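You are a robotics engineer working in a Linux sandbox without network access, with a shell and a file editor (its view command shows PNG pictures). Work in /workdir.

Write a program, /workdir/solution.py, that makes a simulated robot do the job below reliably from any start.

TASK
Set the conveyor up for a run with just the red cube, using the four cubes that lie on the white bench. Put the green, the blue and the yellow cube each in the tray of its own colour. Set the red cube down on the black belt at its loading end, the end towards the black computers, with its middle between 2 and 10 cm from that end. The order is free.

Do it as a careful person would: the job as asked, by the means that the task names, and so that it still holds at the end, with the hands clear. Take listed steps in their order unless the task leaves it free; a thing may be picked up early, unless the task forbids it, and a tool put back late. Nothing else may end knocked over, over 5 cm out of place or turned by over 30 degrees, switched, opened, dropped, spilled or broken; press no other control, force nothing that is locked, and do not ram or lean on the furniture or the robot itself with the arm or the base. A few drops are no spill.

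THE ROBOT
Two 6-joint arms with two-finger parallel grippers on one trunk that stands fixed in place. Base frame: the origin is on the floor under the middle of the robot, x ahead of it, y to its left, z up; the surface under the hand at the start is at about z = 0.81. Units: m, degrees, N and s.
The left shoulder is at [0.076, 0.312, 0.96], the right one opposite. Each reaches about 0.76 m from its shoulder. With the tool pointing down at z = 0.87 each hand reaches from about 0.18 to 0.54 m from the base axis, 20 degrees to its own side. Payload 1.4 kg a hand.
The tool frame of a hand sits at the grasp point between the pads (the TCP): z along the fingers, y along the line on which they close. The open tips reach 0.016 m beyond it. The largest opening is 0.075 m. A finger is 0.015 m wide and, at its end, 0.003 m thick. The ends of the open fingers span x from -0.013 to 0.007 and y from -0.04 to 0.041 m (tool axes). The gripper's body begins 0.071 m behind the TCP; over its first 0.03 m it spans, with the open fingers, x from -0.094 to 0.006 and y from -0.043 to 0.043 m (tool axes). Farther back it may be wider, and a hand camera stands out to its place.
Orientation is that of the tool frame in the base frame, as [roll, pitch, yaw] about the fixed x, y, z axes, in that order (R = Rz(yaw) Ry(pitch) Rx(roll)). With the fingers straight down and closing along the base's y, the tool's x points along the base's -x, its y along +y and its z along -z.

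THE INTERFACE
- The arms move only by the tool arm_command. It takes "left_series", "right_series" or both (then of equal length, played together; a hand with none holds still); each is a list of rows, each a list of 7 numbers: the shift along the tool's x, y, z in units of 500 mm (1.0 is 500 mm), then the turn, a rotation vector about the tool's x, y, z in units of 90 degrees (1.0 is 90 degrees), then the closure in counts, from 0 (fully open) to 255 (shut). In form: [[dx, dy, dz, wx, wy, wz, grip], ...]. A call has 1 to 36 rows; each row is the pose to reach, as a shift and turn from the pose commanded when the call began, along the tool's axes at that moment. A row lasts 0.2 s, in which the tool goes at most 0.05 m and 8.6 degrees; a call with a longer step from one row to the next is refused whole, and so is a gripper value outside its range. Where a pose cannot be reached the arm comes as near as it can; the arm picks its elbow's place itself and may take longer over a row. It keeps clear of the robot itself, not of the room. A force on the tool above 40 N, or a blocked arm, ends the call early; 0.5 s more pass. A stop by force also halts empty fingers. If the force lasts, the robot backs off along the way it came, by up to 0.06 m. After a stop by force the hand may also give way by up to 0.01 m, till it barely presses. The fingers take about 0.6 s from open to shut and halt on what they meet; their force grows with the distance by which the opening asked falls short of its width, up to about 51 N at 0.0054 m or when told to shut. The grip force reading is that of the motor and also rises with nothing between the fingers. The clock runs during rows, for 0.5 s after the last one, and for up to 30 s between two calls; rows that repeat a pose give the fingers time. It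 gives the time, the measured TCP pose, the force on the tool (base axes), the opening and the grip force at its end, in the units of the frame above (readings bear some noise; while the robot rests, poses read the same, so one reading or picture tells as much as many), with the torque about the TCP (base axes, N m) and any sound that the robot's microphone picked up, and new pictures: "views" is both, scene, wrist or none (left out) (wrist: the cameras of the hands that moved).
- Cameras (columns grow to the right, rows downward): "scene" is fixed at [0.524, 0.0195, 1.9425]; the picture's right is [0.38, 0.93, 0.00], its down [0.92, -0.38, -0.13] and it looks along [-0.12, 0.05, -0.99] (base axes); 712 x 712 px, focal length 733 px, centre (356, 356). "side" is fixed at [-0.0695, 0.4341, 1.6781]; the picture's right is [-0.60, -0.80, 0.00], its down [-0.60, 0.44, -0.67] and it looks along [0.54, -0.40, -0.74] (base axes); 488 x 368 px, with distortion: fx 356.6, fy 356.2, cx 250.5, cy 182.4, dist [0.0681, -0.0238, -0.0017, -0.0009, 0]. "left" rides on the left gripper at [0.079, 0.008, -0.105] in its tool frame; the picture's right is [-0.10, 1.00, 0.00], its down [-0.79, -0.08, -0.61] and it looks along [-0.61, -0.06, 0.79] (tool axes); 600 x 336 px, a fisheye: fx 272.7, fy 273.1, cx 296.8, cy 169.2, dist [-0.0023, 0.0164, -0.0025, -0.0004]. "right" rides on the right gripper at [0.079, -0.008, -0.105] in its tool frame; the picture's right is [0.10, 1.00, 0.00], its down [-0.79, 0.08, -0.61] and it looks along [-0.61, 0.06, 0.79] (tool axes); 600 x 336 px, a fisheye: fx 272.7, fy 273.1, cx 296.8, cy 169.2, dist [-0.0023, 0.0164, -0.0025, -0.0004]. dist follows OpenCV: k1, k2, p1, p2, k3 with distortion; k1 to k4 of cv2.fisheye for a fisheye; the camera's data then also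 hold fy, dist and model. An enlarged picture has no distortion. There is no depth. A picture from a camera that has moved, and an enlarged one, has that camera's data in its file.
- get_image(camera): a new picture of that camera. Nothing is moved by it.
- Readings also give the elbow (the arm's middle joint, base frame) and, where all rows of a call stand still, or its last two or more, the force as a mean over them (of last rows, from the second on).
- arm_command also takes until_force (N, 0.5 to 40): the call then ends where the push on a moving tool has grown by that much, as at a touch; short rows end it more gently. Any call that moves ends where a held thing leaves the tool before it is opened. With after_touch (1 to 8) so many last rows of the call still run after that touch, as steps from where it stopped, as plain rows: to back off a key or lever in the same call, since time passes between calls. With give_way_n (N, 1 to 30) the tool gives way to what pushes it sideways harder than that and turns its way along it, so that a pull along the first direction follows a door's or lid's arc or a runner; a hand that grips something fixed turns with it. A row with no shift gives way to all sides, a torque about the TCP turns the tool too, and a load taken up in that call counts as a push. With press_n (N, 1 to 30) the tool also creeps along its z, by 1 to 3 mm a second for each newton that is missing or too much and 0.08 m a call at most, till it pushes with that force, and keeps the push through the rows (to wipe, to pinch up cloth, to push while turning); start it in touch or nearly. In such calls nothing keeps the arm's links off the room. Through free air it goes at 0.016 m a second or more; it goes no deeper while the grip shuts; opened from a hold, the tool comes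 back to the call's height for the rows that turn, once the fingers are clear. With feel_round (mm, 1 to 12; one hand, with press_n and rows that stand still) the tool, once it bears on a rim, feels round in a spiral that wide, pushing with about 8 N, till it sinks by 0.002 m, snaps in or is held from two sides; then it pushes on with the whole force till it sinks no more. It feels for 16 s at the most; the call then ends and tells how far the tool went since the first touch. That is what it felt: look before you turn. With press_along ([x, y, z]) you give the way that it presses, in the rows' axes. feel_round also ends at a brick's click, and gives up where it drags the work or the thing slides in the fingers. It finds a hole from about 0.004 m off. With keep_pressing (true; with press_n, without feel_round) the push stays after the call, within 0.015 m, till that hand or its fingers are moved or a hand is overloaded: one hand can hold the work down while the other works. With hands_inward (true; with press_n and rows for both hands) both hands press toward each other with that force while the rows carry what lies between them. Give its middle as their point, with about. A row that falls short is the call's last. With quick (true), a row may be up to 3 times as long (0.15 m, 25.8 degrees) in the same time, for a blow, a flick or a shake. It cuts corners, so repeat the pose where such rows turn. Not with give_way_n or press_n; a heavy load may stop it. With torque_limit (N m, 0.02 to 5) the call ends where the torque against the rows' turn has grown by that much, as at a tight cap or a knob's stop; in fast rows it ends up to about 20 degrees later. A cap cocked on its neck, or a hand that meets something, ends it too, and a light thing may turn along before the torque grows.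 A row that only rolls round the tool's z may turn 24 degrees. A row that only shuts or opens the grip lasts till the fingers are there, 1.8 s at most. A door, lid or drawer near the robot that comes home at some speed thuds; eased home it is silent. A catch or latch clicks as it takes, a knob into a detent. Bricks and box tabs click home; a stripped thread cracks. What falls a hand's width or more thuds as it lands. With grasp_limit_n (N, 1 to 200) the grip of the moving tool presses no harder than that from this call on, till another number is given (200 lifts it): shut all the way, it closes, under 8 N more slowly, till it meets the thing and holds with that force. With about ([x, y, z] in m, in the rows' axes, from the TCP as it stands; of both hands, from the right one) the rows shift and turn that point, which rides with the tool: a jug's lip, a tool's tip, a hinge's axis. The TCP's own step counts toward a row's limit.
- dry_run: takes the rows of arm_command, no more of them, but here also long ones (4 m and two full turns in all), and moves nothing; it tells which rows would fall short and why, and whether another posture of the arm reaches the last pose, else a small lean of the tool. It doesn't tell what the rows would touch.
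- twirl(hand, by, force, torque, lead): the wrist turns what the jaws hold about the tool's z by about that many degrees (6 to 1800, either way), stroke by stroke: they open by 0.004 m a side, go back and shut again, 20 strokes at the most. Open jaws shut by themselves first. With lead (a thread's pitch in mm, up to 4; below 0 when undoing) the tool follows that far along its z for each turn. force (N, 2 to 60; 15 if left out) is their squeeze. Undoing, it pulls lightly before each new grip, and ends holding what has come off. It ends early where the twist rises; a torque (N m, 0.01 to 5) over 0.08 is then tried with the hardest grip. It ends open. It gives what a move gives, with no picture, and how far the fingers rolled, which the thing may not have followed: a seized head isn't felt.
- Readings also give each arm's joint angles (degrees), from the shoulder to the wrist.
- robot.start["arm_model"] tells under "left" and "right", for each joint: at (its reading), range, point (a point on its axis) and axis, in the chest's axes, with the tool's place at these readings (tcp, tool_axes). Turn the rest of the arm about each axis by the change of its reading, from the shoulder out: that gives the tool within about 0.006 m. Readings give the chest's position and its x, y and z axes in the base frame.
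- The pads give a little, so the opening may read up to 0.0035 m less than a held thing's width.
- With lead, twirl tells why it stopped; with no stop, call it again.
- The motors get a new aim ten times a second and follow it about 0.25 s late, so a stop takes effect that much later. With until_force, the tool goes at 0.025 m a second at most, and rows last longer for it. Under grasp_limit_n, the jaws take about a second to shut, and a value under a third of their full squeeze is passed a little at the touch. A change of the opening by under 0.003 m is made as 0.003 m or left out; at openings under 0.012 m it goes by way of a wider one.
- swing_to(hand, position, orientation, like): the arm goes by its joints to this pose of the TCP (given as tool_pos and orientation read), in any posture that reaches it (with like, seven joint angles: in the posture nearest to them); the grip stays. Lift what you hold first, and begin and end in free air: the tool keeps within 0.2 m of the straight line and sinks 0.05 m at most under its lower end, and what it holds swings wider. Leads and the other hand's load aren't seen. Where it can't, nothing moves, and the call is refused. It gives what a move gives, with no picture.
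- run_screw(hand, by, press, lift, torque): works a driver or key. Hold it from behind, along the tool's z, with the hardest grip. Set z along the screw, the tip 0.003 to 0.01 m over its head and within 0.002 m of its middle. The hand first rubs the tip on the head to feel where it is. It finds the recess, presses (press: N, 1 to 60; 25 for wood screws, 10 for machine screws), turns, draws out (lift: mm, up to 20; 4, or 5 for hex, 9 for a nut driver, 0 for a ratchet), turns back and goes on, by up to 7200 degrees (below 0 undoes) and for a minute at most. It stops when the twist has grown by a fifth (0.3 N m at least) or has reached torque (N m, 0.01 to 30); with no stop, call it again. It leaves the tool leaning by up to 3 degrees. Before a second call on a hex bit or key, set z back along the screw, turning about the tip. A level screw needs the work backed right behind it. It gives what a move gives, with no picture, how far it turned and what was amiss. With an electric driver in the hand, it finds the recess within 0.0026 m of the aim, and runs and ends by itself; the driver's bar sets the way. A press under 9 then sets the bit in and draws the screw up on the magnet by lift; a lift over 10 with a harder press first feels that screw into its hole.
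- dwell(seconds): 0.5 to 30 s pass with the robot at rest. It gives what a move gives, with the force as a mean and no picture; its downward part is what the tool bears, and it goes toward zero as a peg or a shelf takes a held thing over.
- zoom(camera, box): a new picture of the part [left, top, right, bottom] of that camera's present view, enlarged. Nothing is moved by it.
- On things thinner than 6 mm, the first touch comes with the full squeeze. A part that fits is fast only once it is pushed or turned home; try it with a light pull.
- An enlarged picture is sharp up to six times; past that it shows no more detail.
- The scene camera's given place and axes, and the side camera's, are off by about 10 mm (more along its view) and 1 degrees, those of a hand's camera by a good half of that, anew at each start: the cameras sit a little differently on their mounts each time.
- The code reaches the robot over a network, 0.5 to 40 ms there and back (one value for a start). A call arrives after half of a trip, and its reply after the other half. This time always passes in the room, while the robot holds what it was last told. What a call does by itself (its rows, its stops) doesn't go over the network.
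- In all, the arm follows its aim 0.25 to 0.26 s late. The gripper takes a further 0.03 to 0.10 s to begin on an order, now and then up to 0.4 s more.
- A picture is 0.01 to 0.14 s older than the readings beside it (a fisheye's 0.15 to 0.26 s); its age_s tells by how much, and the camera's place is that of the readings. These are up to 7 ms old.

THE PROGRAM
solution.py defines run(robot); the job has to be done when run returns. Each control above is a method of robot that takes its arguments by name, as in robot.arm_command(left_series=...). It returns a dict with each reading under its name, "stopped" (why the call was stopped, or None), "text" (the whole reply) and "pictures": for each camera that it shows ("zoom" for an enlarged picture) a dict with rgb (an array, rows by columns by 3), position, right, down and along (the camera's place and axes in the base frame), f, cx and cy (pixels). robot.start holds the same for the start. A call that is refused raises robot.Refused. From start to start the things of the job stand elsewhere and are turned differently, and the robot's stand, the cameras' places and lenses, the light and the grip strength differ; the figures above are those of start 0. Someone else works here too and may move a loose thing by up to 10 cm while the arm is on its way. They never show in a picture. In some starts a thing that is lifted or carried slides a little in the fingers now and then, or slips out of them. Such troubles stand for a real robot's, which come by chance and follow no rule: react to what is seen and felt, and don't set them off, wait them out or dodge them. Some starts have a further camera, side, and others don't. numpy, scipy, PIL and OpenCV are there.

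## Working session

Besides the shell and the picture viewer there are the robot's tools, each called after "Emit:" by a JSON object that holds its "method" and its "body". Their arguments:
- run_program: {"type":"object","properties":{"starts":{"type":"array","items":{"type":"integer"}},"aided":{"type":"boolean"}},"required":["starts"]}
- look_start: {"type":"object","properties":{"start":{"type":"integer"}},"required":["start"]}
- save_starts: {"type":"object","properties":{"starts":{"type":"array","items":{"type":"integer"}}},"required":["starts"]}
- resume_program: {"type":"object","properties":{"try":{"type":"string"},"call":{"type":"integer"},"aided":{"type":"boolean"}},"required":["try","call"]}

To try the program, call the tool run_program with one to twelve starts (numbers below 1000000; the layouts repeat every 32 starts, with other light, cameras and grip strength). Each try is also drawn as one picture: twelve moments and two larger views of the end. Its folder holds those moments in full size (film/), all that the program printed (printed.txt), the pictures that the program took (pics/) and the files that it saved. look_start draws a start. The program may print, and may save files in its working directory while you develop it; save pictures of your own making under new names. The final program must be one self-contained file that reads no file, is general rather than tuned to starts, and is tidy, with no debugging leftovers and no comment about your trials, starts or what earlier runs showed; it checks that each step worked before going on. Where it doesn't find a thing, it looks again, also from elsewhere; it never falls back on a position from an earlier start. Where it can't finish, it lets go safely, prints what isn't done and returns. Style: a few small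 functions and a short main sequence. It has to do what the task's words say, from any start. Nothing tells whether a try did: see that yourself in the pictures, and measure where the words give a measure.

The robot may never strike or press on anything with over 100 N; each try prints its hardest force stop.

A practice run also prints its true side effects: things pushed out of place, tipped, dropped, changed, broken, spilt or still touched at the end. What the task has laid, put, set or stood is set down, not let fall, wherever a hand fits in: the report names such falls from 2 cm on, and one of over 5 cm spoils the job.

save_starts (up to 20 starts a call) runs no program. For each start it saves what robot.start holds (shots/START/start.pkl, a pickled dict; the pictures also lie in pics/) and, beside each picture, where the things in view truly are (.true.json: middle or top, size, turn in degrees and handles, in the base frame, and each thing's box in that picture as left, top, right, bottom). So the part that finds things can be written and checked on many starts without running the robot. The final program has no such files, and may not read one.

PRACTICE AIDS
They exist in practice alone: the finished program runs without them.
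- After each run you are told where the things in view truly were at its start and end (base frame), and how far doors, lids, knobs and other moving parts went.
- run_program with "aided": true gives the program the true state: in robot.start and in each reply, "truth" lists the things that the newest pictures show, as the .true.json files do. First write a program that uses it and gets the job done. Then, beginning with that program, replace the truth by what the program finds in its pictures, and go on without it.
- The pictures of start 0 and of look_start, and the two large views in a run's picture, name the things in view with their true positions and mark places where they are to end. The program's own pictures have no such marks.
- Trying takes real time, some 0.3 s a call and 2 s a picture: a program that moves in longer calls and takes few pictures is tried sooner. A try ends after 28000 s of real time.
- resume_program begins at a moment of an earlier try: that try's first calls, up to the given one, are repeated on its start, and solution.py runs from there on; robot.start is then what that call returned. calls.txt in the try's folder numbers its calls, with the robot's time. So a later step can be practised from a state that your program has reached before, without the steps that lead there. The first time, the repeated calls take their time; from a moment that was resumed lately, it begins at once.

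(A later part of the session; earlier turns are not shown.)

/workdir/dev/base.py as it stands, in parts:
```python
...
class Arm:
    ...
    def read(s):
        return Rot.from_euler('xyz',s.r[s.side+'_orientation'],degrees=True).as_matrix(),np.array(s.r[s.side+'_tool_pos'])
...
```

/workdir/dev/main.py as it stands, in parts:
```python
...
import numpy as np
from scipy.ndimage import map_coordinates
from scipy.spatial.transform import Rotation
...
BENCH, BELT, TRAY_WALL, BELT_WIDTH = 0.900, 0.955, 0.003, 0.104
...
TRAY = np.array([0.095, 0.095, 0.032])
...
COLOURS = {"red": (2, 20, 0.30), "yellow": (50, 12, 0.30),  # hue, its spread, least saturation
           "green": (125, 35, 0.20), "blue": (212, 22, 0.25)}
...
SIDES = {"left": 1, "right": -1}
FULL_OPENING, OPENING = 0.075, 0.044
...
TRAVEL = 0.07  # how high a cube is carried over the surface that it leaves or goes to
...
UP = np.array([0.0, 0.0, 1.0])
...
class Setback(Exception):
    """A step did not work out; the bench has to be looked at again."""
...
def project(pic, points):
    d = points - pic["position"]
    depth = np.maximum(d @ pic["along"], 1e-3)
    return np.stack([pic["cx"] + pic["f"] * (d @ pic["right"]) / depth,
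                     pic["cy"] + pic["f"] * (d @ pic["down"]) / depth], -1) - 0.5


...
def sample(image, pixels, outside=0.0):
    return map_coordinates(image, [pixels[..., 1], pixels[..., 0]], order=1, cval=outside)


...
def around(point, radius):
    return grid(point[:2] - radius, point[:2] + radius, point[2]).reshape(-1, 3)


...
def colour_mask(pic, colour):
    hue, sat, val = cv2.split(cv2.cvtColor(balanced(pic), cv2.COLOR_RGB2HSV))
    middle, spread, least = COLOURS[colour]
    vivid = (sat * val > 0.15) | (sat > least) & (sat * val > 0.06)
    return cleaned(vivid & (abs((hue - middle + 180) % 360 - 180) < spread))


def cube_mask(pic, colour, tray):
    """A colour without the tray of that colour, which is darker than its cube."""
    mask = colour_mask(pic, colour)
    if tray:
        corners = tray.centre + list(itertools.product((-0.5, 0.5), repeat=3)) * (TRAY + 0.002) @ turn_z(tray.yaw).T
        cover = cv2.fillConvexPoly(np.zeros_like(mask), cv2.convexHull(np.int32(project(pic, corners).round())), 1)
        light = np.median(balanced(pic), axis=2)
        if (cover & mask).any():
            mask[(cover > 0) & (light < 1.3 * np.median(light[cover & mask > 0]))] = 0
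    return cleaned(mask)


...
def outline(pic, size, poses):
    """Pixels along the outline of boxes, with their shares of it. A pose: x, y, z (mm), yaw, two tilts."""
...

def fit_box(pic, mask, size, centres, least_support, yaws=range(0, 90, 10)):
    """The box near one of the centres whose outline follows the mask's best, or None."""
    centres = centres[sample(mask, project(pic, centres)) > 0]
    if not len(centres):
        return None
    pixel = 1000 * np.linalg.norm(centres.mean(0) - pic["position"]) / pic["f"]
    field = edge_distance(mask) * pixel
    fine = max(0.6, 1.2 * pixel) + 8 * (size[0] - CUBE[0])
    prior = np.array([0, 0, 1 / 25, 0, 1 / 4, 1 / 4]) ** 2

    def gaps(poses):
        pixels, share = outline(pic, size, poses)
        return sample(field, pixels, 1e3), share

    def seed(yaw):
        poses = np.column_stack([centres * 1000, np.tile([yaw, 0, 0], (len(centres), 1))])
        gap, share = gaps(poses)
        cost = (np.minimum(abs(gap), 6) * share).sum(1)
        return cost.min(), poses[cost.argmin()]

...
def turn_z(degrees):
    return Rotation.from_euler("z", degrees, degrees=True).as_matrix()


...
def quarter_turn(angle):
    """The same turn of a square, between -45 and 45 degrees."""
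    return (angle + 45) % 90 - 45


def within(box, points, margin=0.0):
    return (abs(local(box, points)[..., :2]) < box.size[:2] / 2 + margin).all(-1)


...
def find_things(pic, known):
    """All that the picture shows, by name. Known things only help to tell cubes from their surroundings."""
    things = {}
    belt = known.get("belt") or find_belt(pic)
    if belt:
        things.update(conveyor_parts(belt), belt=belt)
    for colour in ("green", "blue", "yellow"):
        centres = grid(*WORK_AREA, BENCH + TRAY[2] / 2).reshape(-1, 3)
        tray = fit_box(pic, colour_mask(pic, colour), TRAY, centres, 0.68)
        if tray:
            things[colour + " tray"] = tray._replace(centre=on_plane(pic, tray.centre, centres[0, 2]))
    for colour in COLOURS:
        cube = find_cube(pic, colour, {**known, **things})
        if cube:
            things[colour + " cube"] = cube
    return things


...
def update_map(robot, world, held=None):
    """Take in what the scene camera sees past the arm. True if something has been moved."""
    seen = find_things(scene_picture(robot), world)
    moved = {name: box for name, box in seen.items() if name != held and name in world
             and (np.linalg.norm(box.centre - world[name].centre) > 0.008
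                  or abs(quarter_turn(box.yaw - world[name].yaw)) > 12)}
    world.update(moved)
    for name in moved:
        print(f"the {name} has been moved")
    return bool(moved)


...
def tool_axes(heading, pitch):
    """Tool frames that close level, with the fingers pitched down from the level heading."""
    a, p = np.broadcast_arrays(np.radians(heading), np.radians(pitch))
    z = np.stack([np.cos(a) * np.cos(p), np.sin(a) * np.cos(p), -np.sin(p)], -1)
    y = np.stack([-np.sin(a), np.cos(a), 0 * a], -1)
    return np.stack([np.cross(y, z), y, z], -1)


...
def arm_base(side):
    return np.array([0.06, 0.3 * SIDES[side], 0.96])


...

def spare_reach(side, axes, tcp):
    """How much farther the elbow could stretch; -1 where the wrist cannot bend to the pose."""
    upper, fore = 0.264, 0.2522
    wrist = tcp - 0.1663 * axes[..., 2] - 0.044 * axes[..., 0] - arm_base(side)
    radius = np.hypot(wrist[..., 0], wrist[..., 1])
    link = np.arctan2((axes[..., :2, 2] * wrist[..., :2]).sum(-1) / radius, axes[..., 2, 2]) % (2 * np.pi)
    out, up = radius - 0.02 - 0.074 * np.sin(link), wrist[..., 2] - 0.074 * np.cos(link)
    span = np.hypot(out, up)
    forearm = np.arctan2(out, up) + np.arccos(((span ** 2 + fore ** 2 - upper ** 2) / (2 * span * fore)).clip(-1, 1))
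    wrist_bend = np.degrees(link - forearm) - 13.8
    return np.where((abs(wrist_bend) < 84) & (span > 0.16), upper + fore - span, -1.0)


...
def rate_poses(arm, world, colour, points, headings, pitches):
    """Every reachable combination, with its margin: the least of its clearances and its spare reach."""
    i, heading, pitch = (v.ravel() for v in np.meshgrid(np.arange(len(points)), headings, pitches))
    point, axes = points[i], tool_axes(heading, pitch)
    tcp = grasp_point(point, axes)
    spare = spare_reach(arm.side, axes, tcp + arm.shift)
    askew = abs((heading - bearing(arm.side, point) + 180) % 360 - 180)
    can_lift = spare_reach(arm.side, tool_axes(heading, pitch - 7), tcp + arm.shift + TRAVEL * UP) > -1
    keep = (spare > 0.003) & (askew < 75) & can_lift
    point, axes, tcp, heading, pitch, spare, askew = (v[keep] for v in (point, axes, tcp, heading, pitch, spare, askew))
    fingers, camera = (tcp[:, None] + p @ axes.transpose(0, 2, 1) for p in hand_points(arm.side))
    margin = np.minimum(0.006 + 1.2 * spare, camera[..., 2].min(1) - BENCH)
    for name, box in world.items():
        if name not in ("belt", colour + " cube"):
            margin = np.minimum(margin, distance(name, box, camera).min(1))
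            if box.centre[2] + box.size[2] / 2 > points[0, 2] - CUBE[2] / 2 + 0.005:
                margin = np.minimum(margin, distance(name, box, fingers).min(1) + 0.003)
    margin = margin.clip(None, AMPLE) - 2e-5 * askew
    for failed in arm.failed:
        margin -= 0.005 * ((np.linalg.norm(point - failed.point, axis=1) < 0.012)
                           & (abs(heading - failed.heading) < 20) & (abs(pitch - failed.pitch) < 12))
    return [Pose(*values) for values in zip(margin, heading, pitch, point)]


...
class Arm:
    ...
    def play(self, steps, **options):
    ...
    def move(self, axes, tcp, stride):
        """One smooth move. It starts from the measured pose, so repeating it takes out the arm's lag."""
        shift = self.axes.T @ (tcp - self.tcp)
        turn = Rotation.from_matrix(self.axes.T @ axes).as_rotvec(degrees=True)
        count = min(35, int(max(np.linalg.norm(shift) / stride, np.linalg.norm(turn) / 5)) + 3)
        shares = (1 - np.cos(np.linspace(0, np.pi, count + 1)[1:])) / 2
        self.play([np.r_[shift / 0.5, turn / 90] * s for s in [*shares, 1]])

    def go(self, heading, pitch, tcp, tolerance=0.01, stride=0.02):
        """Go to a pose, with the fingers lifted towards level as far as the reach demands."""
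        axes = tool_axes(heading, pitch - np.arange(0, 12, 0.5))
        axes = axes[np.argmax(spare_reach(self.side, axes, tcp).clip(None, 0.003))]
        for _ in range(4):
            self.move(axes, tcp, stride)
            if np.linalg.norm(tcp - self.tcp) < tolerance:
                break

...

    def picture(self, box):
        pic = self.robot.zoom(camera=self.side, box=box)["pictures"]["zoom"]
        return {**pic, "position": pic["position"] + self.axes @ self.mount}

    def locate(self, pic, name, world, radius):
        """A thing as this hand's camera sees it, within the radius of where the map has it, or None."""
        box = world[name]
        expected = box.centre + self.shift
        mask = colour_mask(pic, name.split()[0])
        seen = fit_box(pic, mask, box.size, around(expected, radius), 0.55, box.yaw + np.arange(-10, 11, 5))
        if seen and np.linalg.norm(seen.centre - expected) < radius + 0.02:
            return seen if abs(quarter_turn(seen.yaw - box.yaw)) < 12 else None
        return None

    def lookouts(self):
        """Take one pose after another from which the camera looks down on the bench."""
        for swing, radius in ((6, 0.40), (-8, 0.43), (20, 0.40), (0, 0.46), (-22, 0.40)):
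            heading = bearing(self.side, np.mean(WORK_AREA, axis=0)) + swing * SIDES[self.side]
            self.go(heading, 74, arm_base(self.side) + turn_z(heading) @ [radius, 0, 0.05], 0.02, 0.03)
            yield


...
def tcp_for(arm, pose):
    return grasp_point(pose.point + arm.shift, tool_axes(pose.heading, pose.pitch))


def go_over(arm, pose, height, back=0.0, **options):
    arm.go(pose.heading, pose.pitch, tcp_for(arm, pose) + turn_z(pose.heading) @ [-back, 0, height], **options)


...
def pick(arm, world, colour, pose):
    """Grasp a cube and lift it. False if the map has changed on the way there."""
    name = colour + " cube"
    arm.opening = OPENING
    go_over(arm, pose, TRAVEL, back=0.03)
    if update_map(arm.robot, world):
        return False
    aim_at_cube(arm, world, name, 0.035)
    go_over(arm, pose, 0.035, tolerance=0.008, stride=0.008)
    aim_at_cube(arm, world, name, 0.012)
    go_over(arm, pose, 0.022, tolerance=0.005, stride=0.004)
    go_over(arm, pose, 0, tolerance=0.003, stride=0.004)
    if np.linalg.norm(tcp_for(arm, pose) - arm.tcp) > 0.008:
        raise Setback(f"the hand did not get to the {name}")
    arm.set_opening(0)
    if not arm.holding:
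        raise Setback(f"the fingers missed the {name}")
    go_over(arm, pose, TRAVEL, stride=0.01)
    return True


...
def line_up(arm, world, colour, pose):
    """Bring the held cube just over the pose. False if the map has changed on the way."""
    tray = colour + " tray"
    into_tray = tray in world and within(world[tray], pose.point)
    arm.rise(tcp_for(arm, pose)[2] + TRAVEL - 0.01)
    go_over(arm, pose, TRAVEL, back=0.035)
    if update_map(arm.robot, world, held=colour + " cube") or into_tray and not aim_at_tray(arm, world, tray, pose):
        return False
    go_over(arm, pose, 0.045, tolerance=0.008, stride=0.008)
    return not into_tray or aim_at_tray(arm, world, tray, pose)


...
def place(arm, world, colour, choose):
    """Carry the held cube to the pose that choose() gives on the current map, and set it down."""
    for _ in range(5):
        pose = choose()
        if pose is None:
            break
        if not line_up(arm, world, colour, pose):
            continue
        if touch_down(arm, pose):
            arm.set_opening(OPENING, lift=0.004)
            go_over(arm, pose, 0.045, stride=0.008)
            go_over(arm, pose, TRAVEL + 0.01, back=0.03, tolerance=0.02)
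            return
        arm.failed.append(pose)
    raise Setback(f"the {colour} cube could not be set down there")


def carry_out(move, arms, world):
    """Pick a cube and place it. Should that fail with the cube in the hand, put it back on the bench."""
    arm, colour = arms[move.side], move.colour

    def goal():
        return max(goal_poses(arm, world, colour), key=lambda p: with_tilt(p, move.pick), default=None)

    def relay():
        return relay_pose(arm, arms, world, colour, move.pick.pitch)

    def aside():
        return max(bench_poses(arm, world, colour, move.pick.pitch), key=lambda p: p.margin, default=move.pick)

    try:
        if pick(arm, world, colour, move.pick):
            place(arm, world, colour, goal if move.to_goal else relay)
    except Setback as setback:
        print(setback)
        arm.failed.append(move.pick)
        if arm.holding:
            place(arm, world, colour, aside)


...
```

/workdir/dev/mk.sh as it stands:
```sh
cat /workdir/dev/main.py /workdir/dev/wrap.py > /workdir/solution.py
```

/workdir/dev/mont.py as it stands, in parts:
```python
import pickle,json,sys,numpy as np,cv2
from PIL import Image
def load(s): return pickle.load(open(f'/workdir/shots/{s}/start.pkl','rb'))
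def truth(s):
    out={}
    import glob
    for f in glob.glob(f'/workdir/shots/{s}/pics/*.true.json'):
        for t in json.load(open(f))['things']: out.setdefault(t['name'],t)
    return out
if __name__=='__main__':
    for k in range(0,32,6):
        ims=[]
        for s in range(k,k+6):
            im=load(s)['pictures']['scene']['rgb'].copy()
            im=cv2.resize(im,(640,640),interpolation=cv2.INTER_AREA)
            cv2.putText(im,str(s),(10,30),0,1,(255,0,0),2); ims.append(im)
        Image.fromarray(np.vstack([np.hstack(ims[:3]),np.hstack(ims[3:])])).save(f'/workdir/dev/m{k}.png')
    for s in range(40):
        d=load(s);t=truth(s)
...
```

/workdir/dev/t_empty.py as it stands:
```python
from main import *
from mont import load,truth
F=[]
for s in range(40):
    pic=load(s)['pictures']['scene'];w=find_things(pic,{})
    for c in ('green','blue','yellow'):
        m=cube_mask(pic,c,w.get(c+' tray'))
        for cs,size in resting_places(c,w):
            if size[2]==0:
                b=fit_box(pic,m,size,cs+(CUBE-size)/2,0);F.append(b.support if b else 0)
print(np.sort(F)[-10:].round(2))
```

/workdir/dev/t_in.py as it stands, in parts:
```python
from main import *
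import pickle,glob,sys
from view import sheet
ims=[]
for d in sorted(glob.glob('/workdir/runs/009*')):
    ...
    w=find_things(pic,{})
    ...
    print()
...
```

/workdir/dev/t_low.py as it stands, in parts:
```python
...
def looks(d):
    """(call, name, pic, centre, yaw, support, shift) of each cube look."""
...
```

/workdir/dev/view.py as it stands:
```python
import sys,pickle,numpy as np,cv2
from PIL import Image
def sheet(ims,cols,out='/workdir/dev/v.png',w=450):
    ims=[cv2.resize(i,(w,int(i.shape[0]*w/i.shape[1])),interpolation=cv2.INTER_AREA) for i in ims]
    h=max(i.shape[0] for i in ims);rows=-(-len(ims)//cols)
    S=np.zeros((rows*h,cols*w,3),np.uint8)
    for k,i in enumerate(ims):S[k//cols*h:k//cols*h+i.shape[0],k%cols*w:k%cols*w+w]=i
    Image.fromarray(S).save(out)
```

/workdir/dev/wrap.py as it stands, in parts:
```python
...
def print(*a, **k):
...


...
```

```bash
cd /workdir/dev; cp main.py main_v3.py; python - <<'EOF'
s=open('main.py').read()
def rep(a,b):
    global s
    assert s.count(a)==1,(s.count(a),a)
    s=s.replace(a,b)
def between(a,b,new):
    global s
    i=s.index(a);j=s.index(b,i)
    s=s[:i]+new+s[j:]
rep('from scipy.ndimage import map_coordinates','from scipy.ndimage import binary_fill_holes, map_coordinates')
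rep('''def cube_mask(pic, colour, tray):
''','''def tray_mask(pic, colour):
    """A colour with the holes filled that a label or a stray cube makes in it."""
    return np.uint8(binary_fill_holes(colour_mask(pic, colour)))


def cube_mask(pic, colour, tray):
''')
rep('''def fit_box(pic, mask, size, centres, least_support, yaws=range(0, 90, 10)):
    """The box near one of the centres whose outline follows the mask's best, or None."""
''','''def fit_box(pic, mask, size, centres, least_support, yaws=range(0, 90, 10), hidden=None):
    """The box near one of the centres whose outline, where it is not hidden, follows the mask's best, or None."""
''')
rep('''        return sample(field, pixels, 1e3), share
''','''        return sample(field, pixels, 1e3), share if hidden is None else share * (sample(hidden, pixels) == 0)
''')
rep('''        cost = (np.minimum(abs(gap), 6) * share).sum(1)
''','''        cost = (np.minimum(abs(gap) - 6, 0) * share).sum(1)
''')
rep('fit_box(pic, colour_mask(pic, colour), TRAY, centres, 0.68)','fit_box(pic, tray_mask(pic, colour), TRAY, centres, 0.68)')
rep('''             and (np.linalg.norm(box.centre - world[name].centre) > 0.008
                  or abs(quarter_turn(box.yaw - world[name].yaw)) > 12)}
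''','''             and np.linalg.norm(box.centre - world[name].centre) > 0.01}
''')
rep('''def spare_reach(side, axes, tcp):
    """How much farther the elbow could stretch; -1 where the wrist cannot bend to the pose."""
    upper, fore = 0.264, 0.2522
    wrist = tcp - 0.1663 * axes[..., 2] - 0.044 * axes[..., 0] - arm_base(side)
''','''def wrist_from_base(side, axes, tcp):
    return tcp - 0.1663 * axes[..., 2] - 0.044 * axes[..., 0] - arm_base(side)


def raised(side, axes, tcp, height):
    """A pose lifted by the shoulder alone. With the other joints at rest the hand keeps to its path."""
    out = wrist_from_base(side, axes, tcp) * [1, 1, 0]
    out /= np.linalg.norm(out)
    lever = tcp - arm_base(side) - 0.02 * out
    turn = Rotation.from_rotvec(np.cross(out, UP) * height / (lever @ out)).as_matrix()
    return turn @ axes, tcp - lever + turn @ lever


def spare_reach(side, axes, tcp):
    """How much farther the elbow could stretch; -1 where the wrist cannot bend to the pose."""
    upper, fore = 0.264, 0.2522
    wrist = wrist_from_base(side, axes, tcp)
''')
rep('''    can_lift = spare_reach(arm.side, tool_axes(heading, pitch - 7), tcp + arm.shift + TRAVEL * UP) > -1
    keep = (spare > 0.003) & (askew < 75) & can_lift
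''','''    keep = (spare > 0.003) & (askew < 75)
''')
between('    def go(self, heading','    def picture(self, box)','''    def go(self, heading, pitch, tcp, height=0.0, tolerance=0.01, stride=0.02):
        """Go to that height over a pose, with the fingers lifted towards level as far as the reach demands."""
        axes = tool_axes(heading, pitch - np.arange(0, 12, 0.5))
        axes = axes[np.argmax(spare_reach(self.side, axes, tcp).clip(None, 0.003))]
        axes, tcp = raised(self.side, axes, tcp, height)
        for _ in range(4):
            self.move(axes, tcp, stride)
            if np.linalg.norm(tcp - self.tcp) < tolerance:
                break

    def rise(self, level, stride=0.01):
        """Go up until the TCP is at that level."""
        for _ in range(3):
            if self.tcp[2] < level - 0.01:
                self.move(*raised(self.side, self.axes, self.tcp, level - self.tcp[2]), stride)

    def set_opening(self, opening):
        self.opening = opening
        self.play([np.zeros(6)] * 3)

    def press_down(self):
        """Creep down until what the hand holds bears lightly on something."""
        self.play([np.zeros(6)] * 22, press_n=2, press_along=[float(v) for v in -self.axes[2]])

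    def release(self):
        """Take the press off, open, and lift away briskly, before the soft arm can sink."""
        slack = 0.02 * np.linalg.norm(self.tcp - arm_base(self.side))
        self.play([np.r_[self.axes[2] * slack / 0.5, 0, 0, 0]] * 2)
        self.set_opening(OPENING)
        self.rise(self.tcp[2] + TRAVEL + 0.01, stride=0.04)

    def park(self):
        """Get out of the scene camera's way. What is still held is first set down on the spot."""
        if self.holding:
            self.press_down()
            self.press_down()
            self.release()
        self.rise(BENCH + TRAVEL + 0.03)
        self.opening = FULL_OPENING
        self.go(60 * SIDES[self.side], 70, np.array([0.2, 0.55 * SIDES[self.side], 1.03]), tolerance=0.03, stride=0.03)

''')
between('        box = world[name]\n        expected','        if seen and','''        box, (colour, kind) = world[name], name.split()
        expected, eye = box.centre + self.shift, pic["position"] - self.shift
        mask = tray_mask(pic, colour) if kind == "tray" else colour_mask(pic, colour)
        hidden = np.zeros_like(mask)
        for other in set(COLOURS) - {colour}:
            tray = world.get(other + " tray")
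            if tray and not within(tray, box.centre) and within(tray, np.linspace(eye, box.centre), 0.02).any():
                hidden |= cv2.dilate(colour_mask(pic, other), np.ones((11, 11)))
        seen = fit_box(pic, mask, box.size, around(expected, radius), 0.55, box.yaw + np.arange(-10, 11, 5), hidden)
''')
rep('''            self.go(heading, 74, arm_base(self.side) + turn_z(heading) @ [radius, 0, 0.05], 0.02, 0.03)
''','''            tcp = arm_base(self.side) + turn_z(heading) @ [radius, 0, 0.05]
            self.go(heading, 74, tcp, tolerance=0.02, stride=0.03)
''')
rep('''    arm.go(pose.heading, pose.pitch, tcp_for(arm, pose) + turn_z(pose.heading) @ [-back, 0, height], **options)
''','''    arm.go(pose.heading, pose.pitch, tcp_for(arm, pose) + turn_z(pose.heading) @ [-back, 0, 0], height, **options)
''')
rep('''    """Grasp a cube and lift it. False if the map has changed on the way there."""
''','')
rep('''    if update_map(arm.robot, world):
        return False
''','''    if update_map(arm.robot, world):
        raise Setback("the bench has changed")
''')
rep('''    go_over(arm, pose, TRAVEL, stride=0.01)
    return True
''','''    arm.rise(arm.tcp[2] + TRAVEL)
''')
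rep('''        if pick(arm, world, colour, move.pick):
            place(arm, world, colour, goal if move.to_goal else relay)
''','''        pick(arm, world, colour, move.pick)
        place(arm, world, colour, goal if move.to_goal else relay)
''')
rep('''            arm.set_opening(OPENING, lift=0.004)
            go_over(arm, pose, 0.045, stride=0.008)
            go_over(arm, pose, TRAVEL + 0.01, back=0.03, tolerance=0.02)
''','''            arm.release()
''')
rep('arm.rise(tcp_for(arm, pose)[2] + TRAVEL - 0.01)','arm.rise(tcp_for(arm, pose)[2] + TRAVEL)')
open('main.py','w').write(s)
EOF
cat > t_relook.py <<'EOF'
# re-run the logged wrist looks with the present locate()
from main import *
from t_low import looks
import pickle,glob,sys,types
for d in sorted(sum((glob.glob(f'/workdir/runs/{a}*') for a in sys.argv[1:]),[])):
    L=pickle.load(open(d+'/log.pkl','rb'));o=''
    for n,name,pic,c,yaw,s,sh in looks(d):
        if s>(0.97 if 'cube' in name else 0.85) or c is None:continue
        e=[e for e in L if e[0]<n and e[1]=='get_image' and e[2].startswith(('map_bench','scene_pic'))][-1]
        w=find_things(e[4]['pictures']['scene'],{})
        r=Arm.locate(types.SimpleNamespace(shift=sh),pic,name,w,0.03 if 'cube' in name else 0.11)
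        o+=f"\n  #{n} {name} {s} {np.round(sh*1000)} -> "+(f"{r.support:.2f} {np.round((r.centre-w[name].centre)*1000)}" if r else 'None')
    print(d[-8:],o)
EOF
python t_relook.py 010 009; python t_light2.py | head -1; python t_plan.py | tail -8 | cut -c1-200
```

```text
_start15 
_start21 
  #72 yellow cube 0.9 [-12.  -1.  -2.] -> 0.76 [-15.  -2.  -0.]
  #74 yellow cube 0.79 [-7.  5. -6.] -> 0.68 [-15.   1.  -0.]
  #97 blue cube 0.93 [-13.  -3.  -1.] -> 0.92 [-13.  -3.  -1.]
  #99 blue cube 0.97 [-14.  -1.  -3.] -> 0.97 [-14.  -1.  -3.]
_start24 
  #96 green cube 0.89 [-17.  10.  -3.] -> 0.89 [-17.  10.  -3.]
9_start3 
_start31 
  #110 green cube 0.95 [  1. -21. -16.] -> 0.95 [  1. -21. -16.]
9_start6 
0_start1 
_start10 
  #104 red cube 0.96 [28.  7.  3.] -> 0.87 [27.  7.  3.]
_start11 
  #84 green tray 0.68 [47. 30. 15.] -> 0.64 [28. 23. 23.]
0_start2 
  #74 blue cube 0.85 [-8.  4. -5.] -> 0.84 [-8.  4. -5.]
  #76 blue cube 0.84 [-3.  2. -0.] -> 0.84 [-3.  2. -1.]
0_start4 
0_start5 
  #45 yellow cube 0.95 [  7. -15.  -6.] -> 0.84 [  6. -15.  -5.]
  #47 yellow cube 0.75 [ 21. -17.  -9.] -> 0.67 [  7. -16.  -2.]
0_start8 
  #92 yellow cube 0.71 [-5. 16.  8.] -> 0.71 [-5. 16.  8.]
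  #95 yellow cube 0.7 [ 1. 19.  5.] -> 0.71 [ 2. 19.  4.]
0_start9 
  #86 yellow tray 0.83 [-2.  8.  0.] -> 0.83 [-2.  8.  0.]
  #114 blue tray 0.84 [4. 2. 1.] -> 0.84 [3. 2. 1.]
[0.97 0.98 0.99 0.99 0.99 0.99 0.99 0.99] [0.75 0.77 0.78 0.79 0.82 0.86 0.86 0.87] [ 4.76  5.35  6.95  7.14  7.73  8.59 10.06 13.17] [0.35 0.36 0.37 0.38 0.41 0.43 0.49 0.55]
24  br(58:18 66:18) yl(58:19 66:17) rr(42:19 22:18) gr(62:9 62:17) 1.0s
25  bl(70:19 70:18) yl(70:19 70:18) gl(56:19 56:16) rr(52:16 20:17) 1.1s
26  gr(68:20 68:18) yl(66:19 66:17) rr(50:19 25:20) bl(52:13 52:16) 1.3s
27  rr(42:19 25:20) yl(64:20 66:17) br(54:19 66:18) gr(54:19 66:17) 1.2s
28  yl(58:19 66:17) bl(56:17 66:18) gr(46:18 48:16) rr(42:16 20:17) 1.1s
29  yl(60:17 66:18) bl(52:19 66:17) gr(50:19 50:16) rr(52:14 20:17) 1.1s
30  rr(42:20 25:20) yl(68:20 68:18) gr(56:19 66:18) br(48:19 48:15) 1.2s
31  yl(64:19 66:17) bl(60:20 66:18) gr(44:16 48:15) rl(38:8 20:19) 1.1s
```

```bash
cd /workdir/dev; cat > t_one.py <<'EOF'
from main import *
from t_low import looks
from view import sheet
import pickle,types
d='/workdir/runs/010_start11';L=pickle.load(open(d+'/log.pkl','rb'));ims=[]
for n,name,pic,c,yaw,s,sh in looks(d):
    if n not in (82,84,92):continue
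    e=[e for e in L if e[0]<n and e[1]=='get_image' and e[2].startswith(('map_bench'))][-1]
    w=find_things(e[4]['pictures']['scene'],{});sh=np.array([3,11,11])/1000
    m=tray_mask(pic,'green');im=np.uint8((pic['rgb']*1.8).clip(0,255))
    cv2.drawContours(im,cv2.findContours(m,cv2.RETR_LIST,cv2.CHAIN_APPROX_NONE)[0],-1,(255,0,255),1)
    for rad,col in ((0.11,(0,255,255)),(0.01,(255,255,0))):
        r=Arm.locate(types.SimpleNamespace(shift=sh),pic,name,w,rad);print(n,rad,r and (r.support,r.centre-w[name].centre,r.yaw,w[name].yaw))
        if r:
            px,ww=outline(pic,TRAY,np.array([[*(r.centre*1000),r.yaw,0,0]]))
            for p in px[0][ww[0]>0]:cv2.circle(im,tuple(map(int,p)),3,col,-1)
    ims.append(im)
sheet(ims,3,w=480)
EOF
python t_one.py
```

```text
82 0.11 (np.float64(0.8759382193034478), array([0.00265634, 0.01084741, 0.0112669 ]), np.float64(82.64300175537298), np.float64(78.1793740891049))
82 0.01 (np.float64(0.8765201104993869), array([0.00265408, 0.01084894, 0.0112557 ]), np.float64(82.64486020094967), np.float64(78.1793740891049))
84 0.11 (np.float64(0.6042252925549019), array([0.04349948, 0.03266166, 0.01167435]), np.float64(86.52842945225086), np.float64(78.1793740891049))
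84 0.01 None
```

View /workdir/dev/v.png

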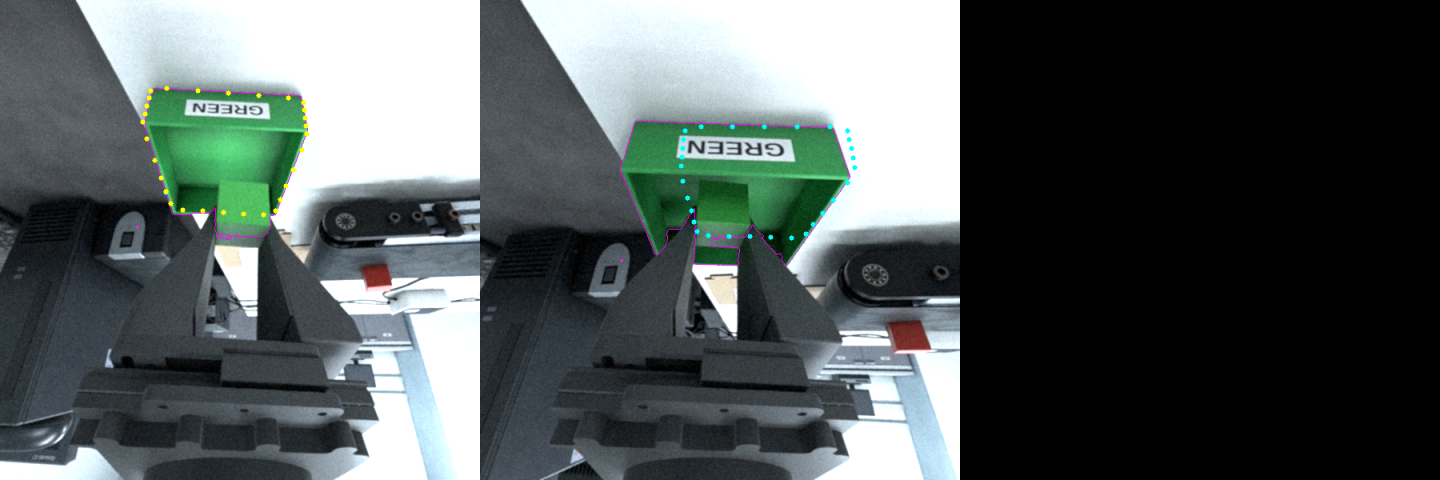

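```bash
cd /workdir/dev; python - <<'EOF'
s=open('main.py').read()
def rep(a,b):
    global s
    assert s.count(a)==1,(s.count(a),a)
    s=s.replace(a,b)
rep('''    centres = centres[sample(mask, project(pic, centres)) > 0]
''','''    probes = centres[:, None] + size / 4 * [[0, 0, 0], [1, 0, 0], [-1, 0, 0], [0, 1, 0], [0, -1, 0]]
    centres = centres[sample(mask, project(pic, probes)).sum(1) >= 2]
''')
open('main.py','w').write(s)
EOF
python t_one.py; python t_light2.py | head -1; python t_empty.py; python t_in.py; sh mk.sh
```

```text
82 0.11 (np.float64(0.8759110667272106), array([0.0026565 , 0.01084738, 0.01126746]), np.float64(82.64295048500934), np.float64(78.17949639560857))
82 0.01 (np.float64(0.8765201123224562), array([0.00265415, 0.01084897, 0.0112557 ]), np.float64(82.64486021404518), np.float64(78.17949639560857))
84 0.11 (np.float64(0.6032729448000577), array([0.0434229 , 0.03261778, 0.01170552]), np.float64(86.59788964117055), np.float64(78.17949639560857))
84 0.01 None
[0.97 0.98 0.99 0.99 0.99 0.99 0.99 0.99] [0.75 0.77 0.78 0.79 0.82 0.86 0.86 0.87] [ 4.76  5.35  6.95  7.14  7.73  8.59 10.06 13.17] [0.37 0.4  0.41 0.42 0.43 0.45 0.49 0.56]
[0.28 0.28 0.29 0.32 0.34 0.37 0.4  0.53 0.53 0.61]
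_start15 green 1.68 1.0 | _start15 blue 1.77 1.0 | _start15 yellow 1.66 1.0 | 
_start21 green 1.69 1.0 | _start21 blue 1.78 1.0 | _start21 yellow 1.65 1.0 | 
_start24 green 1.58 1.0 | _start24 blue 1.75 1.0 | _start24 yellow 1.63 1.0 | 
9_start3 green 1.65 1.0 | 9_start3 blue 1.83 1.0 | 9_start3 yellow 1.65 1.0 | 
_start31 green 1.57 1.0 | _start31 blue 1.75 1.0 | _start31 yellow 1.61 1.0 | 
9_start6 green 1.59 1.0 | 9_start6 blue 1.8 1.0 | 9_start6 yellow 1.65 1.0 | 
```

Emit:
{"method": "run_program", "body": {"starts": [10,1,12,13,14,16,17,18]}}

```text
start 10: the program ran to its end; ended at 243 s after 116 calls; force stops 0; side effects: none; picture: runs/014_start10/film.png
truly, at the start (base frame, m): yellow cube middle [0.59, 0.157, 0.912], turned -99.0 degrees; yellow tray middle [0.476, 0.402, 0.916], turned 173.0 degrees; blue cube middle [0.586, 0.053, 0.912], turned 58.0 degrees; blue tray middle [0.485, 0.118, 0.916], turned -96.0 degrees; green cube middle [0.597, -0.024, 0.912], turned 179.0 degrees; green tray middle [0.463, -0.125, 0.916], turned -95.0 degrees; red cube middle [0.562, -0.086, 0.912], turned 24.0 degrees; belt loading end top [0.754, 0.003, 0.955], turned -92.0 degrees; stabiliser button middle [0.789, -0.353, 0.879], slid to -0.0 (shut 0.0, open 0.002); corner jig middle [0.814, -0.155, 0.901], turned -90.0 degrees; near computer button middle [0.758, -0.492, 1.048], slid to -0.0 (shut 0.0, open 0.002)
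truly, at the end (base frame, m): yellow cube middle [0.481, 0.403, 0.915], turned -94.0 degrees; yellow tray middle [0.476, 0.402, 0.916], turned 173.0 degrees; blue cube middle [0.486, 0.118, 0.915], turned 86.0 degrees; blue tray middle [0.486, 0.118, 0.916], turned -96.0 degrees; green cube middle [0.446, -0.062, 0.915], turned 174.0 degrees; green tray middle [0.444, -0.065, 0.916], turned -94.0 degrees; red cube middle [0.737, -0.011, 0.967], turned 24.0 degrees; belt loading end top [0.754, 0.003, 0.955], turned -91.0 degrees
truly, parts that move: stabiliser button slides from 0 (shut) to 2 (open) mm: -0 at the start, -0 to -0 on the way, -0 at the end; near computer button slides from 0 (shut) to 2 (open) mm: -0 at the start, -0 to -0 on the way, -0 at the end
the green tray has been moved

start 1: the program ran to its end; ended at 243 s after 119 calls; force stops 0; side effects: none; picture: runs/014_start1/film.png
truly, at the start (base frame, m): yellow cube middle [0.599, 0.052, 0.912], turned -18.0 degrees; yellow tray middle [0.513, 0.207, 0.916], turned -107.0 degrees; blue cube middle [0.58, -0.026, 0.912], turned 16.0 degrees; blue tray middle [0.476, 0.006, 0.916], turned 109.0 degrees; green cube middle [0.599, -0.095, 0.912], turned 156.0 degrees; green tray middle [0.474, -0.279, 0.916], turned -84.0 degrees; red cube middle [0.531, -0.155, 0.912], turned -166.0 degrees; belt loading end top [0.754, -0.097, 0.955], turned -92.0 degrees
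truly, at the end (base frame, m): yellow cube middle [0.518, 0.205, 0.915], turned -22.0 degrees; yellow tray middle [0.515, 0.207, 0.916], turned -107.0 degrees; blue cube middle [0.476, 0.006, 0.915], turned 21.0 degrees; blue tray middle [0.477, 0.006, 0.916], turned 109.0 degrees; green cube middle [0.486, -0.281, 0.915], turned 95.0 degrees; green tray middle [0.481, -0.279, 0.916], turned -84.0 degrees; red cube middle [0.75, -0.111, 0.967], turned -164.0 degrees; belt loading end top [0.754, -0.097, 0.955], turned -91.0 degrees
truly, parts that move: stabiliser button slides from 0 (shut) to 2 (open) mm: -0 at the start, -0 to -0 on the way, -0 at the end; near computer button slides from 0 (shut) to 2 (open) mm: -0 at the start, -0 to -0 on the way, -0 at the end

start 12: the program ran to its end; ended at 227 s after 111 calls; force stops 0; side effects: none; picture: runs/014_start12/film.png
truly, at the start (base frame, m): yellow cube middle [0.535, 0.185, 0.912], turned 17.0 degrees; yellow tray middle [0.382, 0.289, 0.916], turned -88.0 degrees; blue cube middle [0.529, 0.096, 0.912], turned -47.0 degrees; blue tray middle [0.374, 0.146, 0.916], turned -166.0 degrees; green cube middle [0.568, -0.025, 0.912], turned 39.0 degrees; green tray middle [0.536, -0.216, 0.916], turned -79.0 degrees; red cube middle [0.442, -0.07, 0.912], turned -123.0 degrees; belt loading end top [0.704, -0.047, 0.955], turned -92.0 degrees; stabiliser button middle [0.739, -0.403, 0.879], slid to -0.0 (shut 0.0, open 0.002); near computer button middle [0.708, -0.542, 1.048], slid to -0.0 (shut 0.0, open 0.002); corner jig middle [0.764, -0.205, 0.901], turned -90.0 degrees
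truly, at the end (base frame, m): yellow cube middle [0.387, 0.289, 0.915], turned -1.0 degrees; yellow tray middle [0.382, 0.289, 0.916], turned -88.0 degrees; blue cube middle [0.375, 0.142, 0.915], turned 16.0 degrees; blue tray middle [0.374, 0.146, 0.916], turned -166.0 degrees; green cube middle [0.537, -0.216, 0.915], turned 13.0 degrees; green tray middle [0.538, -0.216, 0.916], turned -79.0 degrees; red cube middle [0.682, -0.064, 0.967], turned -161.0 degrees; belt loading end top [0.704, -0.047, 0.955], turned -91.0 degrees
truly, parts that move: stabiliser button slides from 0 (shut) to 2 (open) mm: -0 at the start, -0 to -0 on the way, -0 at the end; near computer button slides from 0 (shut) to 2 (open) mm: -0 at the start, -0 to -0 on the way, -0 at the end

start 13: the program ran to its end; ended at 236 s after 115 calls; force stops 0; side effects: none; picture: runs/014_start13/film.png
truly, at the start (base frame, m): yellow cube middle [0.551, 0.178, 0.912], turned -177.0 degrees; yellow tray middle [0.432, 0.239, 0.916], turned -86.0 degrees; blue cube middle [0.563, 0.006, 0.912], turned -147.0 degrees; blue tray middle [0.459, 0.028, 0.916], turned 98.0 degrees; green cube middle [0.576, -0.079, 0.912], turned -103.0 degrees; green tray middle [0.448, -0.237, 0.916], turned 107.0 degrees; red cube middle [0.478, -0.125, 0.912], turned 117.0 degrees; belt loading end top [0.754, -0.097, 0.955], turned -92.0 degrees
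truly, at the end (base frame, m): yellow cube middle [0.431, 0.239, 0.915], turned -173.0 degrees; yellow tray middle [0.432, 0.239, 0.916], turned -86.0 degrees; blue cube middle [0.454, 0.026, 0.915], turned -174.0 degrees; blue tray middle [0.459, 0.028, 0.916], turned 97.0 degrees; green cube middle [0.455, -0.232, 0.915], turned -72.0 degrees; green tray middle [0.451, -0.236, 0.916], turned 107.0 degrees; red cube middle [0.748, -0.102, 0.967], turned 107.0 degrees; belt loading end top [0.754, -0.097, 0.955], turned -91.0 degrees
truly, parts that move: stabiliser button slides from 0 (shut) to 2 (open) mm: -0 at the start, -0 to -0 on the way, -0 at the end

start 14: the program ran to its end; ended at 251 s after 123 calls; force stops 0; side effects: none; picture: runs/014_start14/film.png
truly, at the start (base frame, m): yellow cube middle [0.593, 0.1, 0.912], turned 48.0 degrees; yellow tray middle [0.443, 0.317, 0.916], turned -17.0 degrees; blue cube middle [0.6, -0.008, 0.912], turned -137.0 degrees; blue tray middle [0.428, -0.027, 0.916], turned 95.0 degrees; green cube middle [0.592, -0.073, 0.912], turned 97.0 degrees; green tray middle [0.515, -0.239, 0.916], turned -2.0 degrees; red cube middle [0.509, -0.129, 0.912], turned -173.0 degrees; belt loading end top [0.754, -0.097, 0.955], turned -92.0 degrees
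truly, at the end (base frame, m): yellow cube middle [0.451, 0.322, 0.915], turned 76.0 degrees; yellow tray middle [0.446, 0.317, 0.916], turned -17.0 degrees; blue cube middle [0.385, -0.024, 0.915], turned 179.0 degrees; blue tray middle [0.381, -0.027, 0.916], turned 94.0 degrees; green cube middle [0.525, -0.238, 0.915], turned 90.0 degrees; green tray middle [0.52, -0.238, 0.916], turned -2.0 degrees; red cube middle [0.744, -0.108, 0.967], turned -164.0 degrees; belt loading end top [0.754, -0.097, 0.955], turned -91.0 degrees
truly, parts that move: stabiliser button slides from 0 (shut) to 2 (open) mm: -0 at the start, -0 to -0 on the way, -0 at the end; near computer button slides from 0 (shut) to 2 (open) mm: -0 at the start, -0 to -0 on the way, -0 at the end
the blue tray has been moved

start 16: the program ran to its end; ended at 239 s after 114 calls; force stops 0; side effects: none; picture: runs/014_start16/film.png
truly, at the start (base frame, m): yellow cube middle [0.563, 0.142, 0.912], turned -80.0 degrees; yellow tray middle [0.557, 0.326, 0.916], turned 60.0 degrees; blue cube middle [0.579, 0.031, 0.912], turned -126.0 degrees; blue tray middle [0.458, 0.039, 0.916], turned 129.0 degrees; green cube middle [0.563, -0.054, 0.912], turned 111.0 degrees; green tray middle [0.55, -0.209, 0.916], turned 79.0 degrees; red cube middle [0.482, -0.078, 0.912], turned 143.0 degrees; belt loading end top [0.754, -0.047, 0.955], turned -92.0 degrees
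truly, at the end (base frame, m): yellow cube middle [0.556, 0.324, 0.915], turned -120.0 degrees; yellow tray middle [0.557, 0.326, 0.916], turned 60.0 degrees; blue cube middle [0.46, 0.035, 0.915], turned -140.0 degrees; blue tray middle [0.46, 0.038, 0.916], turned 129.0 degrees; green cube middle [0.551, -0.209, 0.915], turned 80.0 degrees; green tray middle [0.552, -0.209, 0.916], turned 80.0 degrees; red cube middle [0.742, -0.063, 0.967], turned 111.0 degrees; belt loading end top [0.754, -0.047, 0.955], turned -91.0 degrees
truly, parts that move: stabiliser button slides from 0 (shut) to 2 (open) mm: -0 at the start, -0 to -0 on the way, -0 at the end; near computer button slides from 0 (shut) to 2 (open) mm: -0 at the start, -0 to -0 on the way, -0 at the end; near mouse wheel turns from 0 (shut) to 360 (open) degrees: -0 at the start, -0 to -0 on the way, -0 at the end

start 17: the program ran to its end; ended at 291 s after 138 calls; force stops 2, the hardest at 40 N; side effects: none; picture: runs/014_start17/film.png
truly, at the start (base frame, m): yellow cube middle [0.597, 0.112, 0.912], turned -157.0 degrees; yellow tray middle [0.487, 0.232, 0.916], turned -53.0 degrees; blue cube middle [0.584, -0.009, 0.912], turned 133.0 degrees; blue tray middle [0.448, 0.013, 0.916], turned 80.0 degrees; green cube middle [0.611, -0.084, 0.912], turned 1.0 degrees; green tray middle [0.601, -0.23, 0.916], turned 61.0 degrees; red cube middle [0.497, -0.109, 0.912], turned -20.0 degrees; belt loading end top [0.754, -0.097, 0.955], turned -92.0 degrees
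truly, at the end (base frame, m): yellow cube middle [0.489, 0.228, 0.915], turned -53.0 degrees; yellow tray middle [0.487, 0.232, 0.916], turned -53.0 degrees; blue cube middle [0.453, 0.014, 0.915], turned 167.0 degrees; blue tray middle [0.448, 0.013, 0.916], turned 80.0 degrees; green cube middle [0.6, -0.234, 0.915], turned -33.0 degrees; green tray middle [0.602, -0.233, 0.916], turned 60.0 degrees; red cube middle [0.748, -0.104, 0.967], turned -87.0 degrees; belt loading end top [0.754, -0.097, 0.955], turned -91.0 degrees
truly, parts that move: stabiliser button slides from 0 (shut) to 2 (open) mm: -0 at the start, -0 to -0 on the way, -0 at the end; pump button slides from 0 (shut) to 2 (open) mm: -0 at the start, -0 to -0 on the way, -0 at the end; near computer button slides from 0 (shut) to 2 (open) mm: -0 at the start, -0 to -0 on the way, -0 at the end
the left arm was stopped: stopped in row 3 (left hand): the force on the tool passed its limit at 40 N (the readings are from after the stop); the commanded pose is now the measured one
the yellow cube is not seen where the map has it
the left arm was stopped: stopped in row 2 (left hand): the force on the tool passed its limit at 40 N (the readings are from after the stop); the commanded pose is now the measured one

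start 18: the program ran to its end; ended at 284 s after 139 calls; force stops 1, the hardest at 40 N; side effects: none; picture: runs/014_start18/film.png
truly, at the start (base frame, m): yellow cube middle [0.574, 0.201, 0.912], turned -171.0 degrees; yellow tray middle [0.583, 0.291, 0.916], turned 83.0 degrees; blue cube middle [0.574, 0.148, 0.912], turned 118.0 degrees; blue tray middle [0.42, 0.08, 0.916], turned -78.0 degrees; green cube middle [0.606, -0.026, 0.912], turned 161.0 degrees; green tray middle [0.563, -0.173, 0.916], turned -76.0 degrees; red cube middle [0.536, -0.048, 0.912], turned -30.0 degrees; belt loading end top [0.754, 0.003, 0.955], turned -92.0 degrees; stabiliser button middle [0.789, -0.353, 0.879], slid to -0.0 (shut 0.0, open 0.002); corner jig middle [0.814, -0.155, 0.901], turned -90.0 degrees; near computer button middle [0.758, -0.492, 1.048], slid to -0.0 (shut 0.0, open 0.002)
truly, at the end (base frame, m): yellow cube middle [0.581, 0.291, 0.915], turned -100.0 degrees; yellow tray middle [0.585, 0.291, 0.916], turned 83.0 degrees; blue cube middle [0.418, 0.08, 0.915], turned 100.0 degrees; blue tray middle [0.419, 0.079, 0.916], turned -78.0 degrees; green cube middle [0.571, -0.17, 0.915], turned 106.0 degrees; green tray middle [0.568, -0.172, 0.916], turned -76.0 degrees; red cube middle [0.729, -0.013, 0.967], turned -64.0 degrees; belt loading end top [0.754, 0.003, 0.955], turned -91.0 degrees
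truly, parts that move: stabiliser button slides from 0 (shut) to 2 (open) mm: -0 at the start, -0 to -0 on the way, -0 at the end; near computer button slides from 0 (shut) to 2 (open) mm: -0 at the start, -0 to -0 on the way, -0 at the end
the right arm was stopped: stopped in row 1 (right hand): the force on the tool passed its limit at 40 N (the readings are from after the stop); the commanded pose is now the measured one
```

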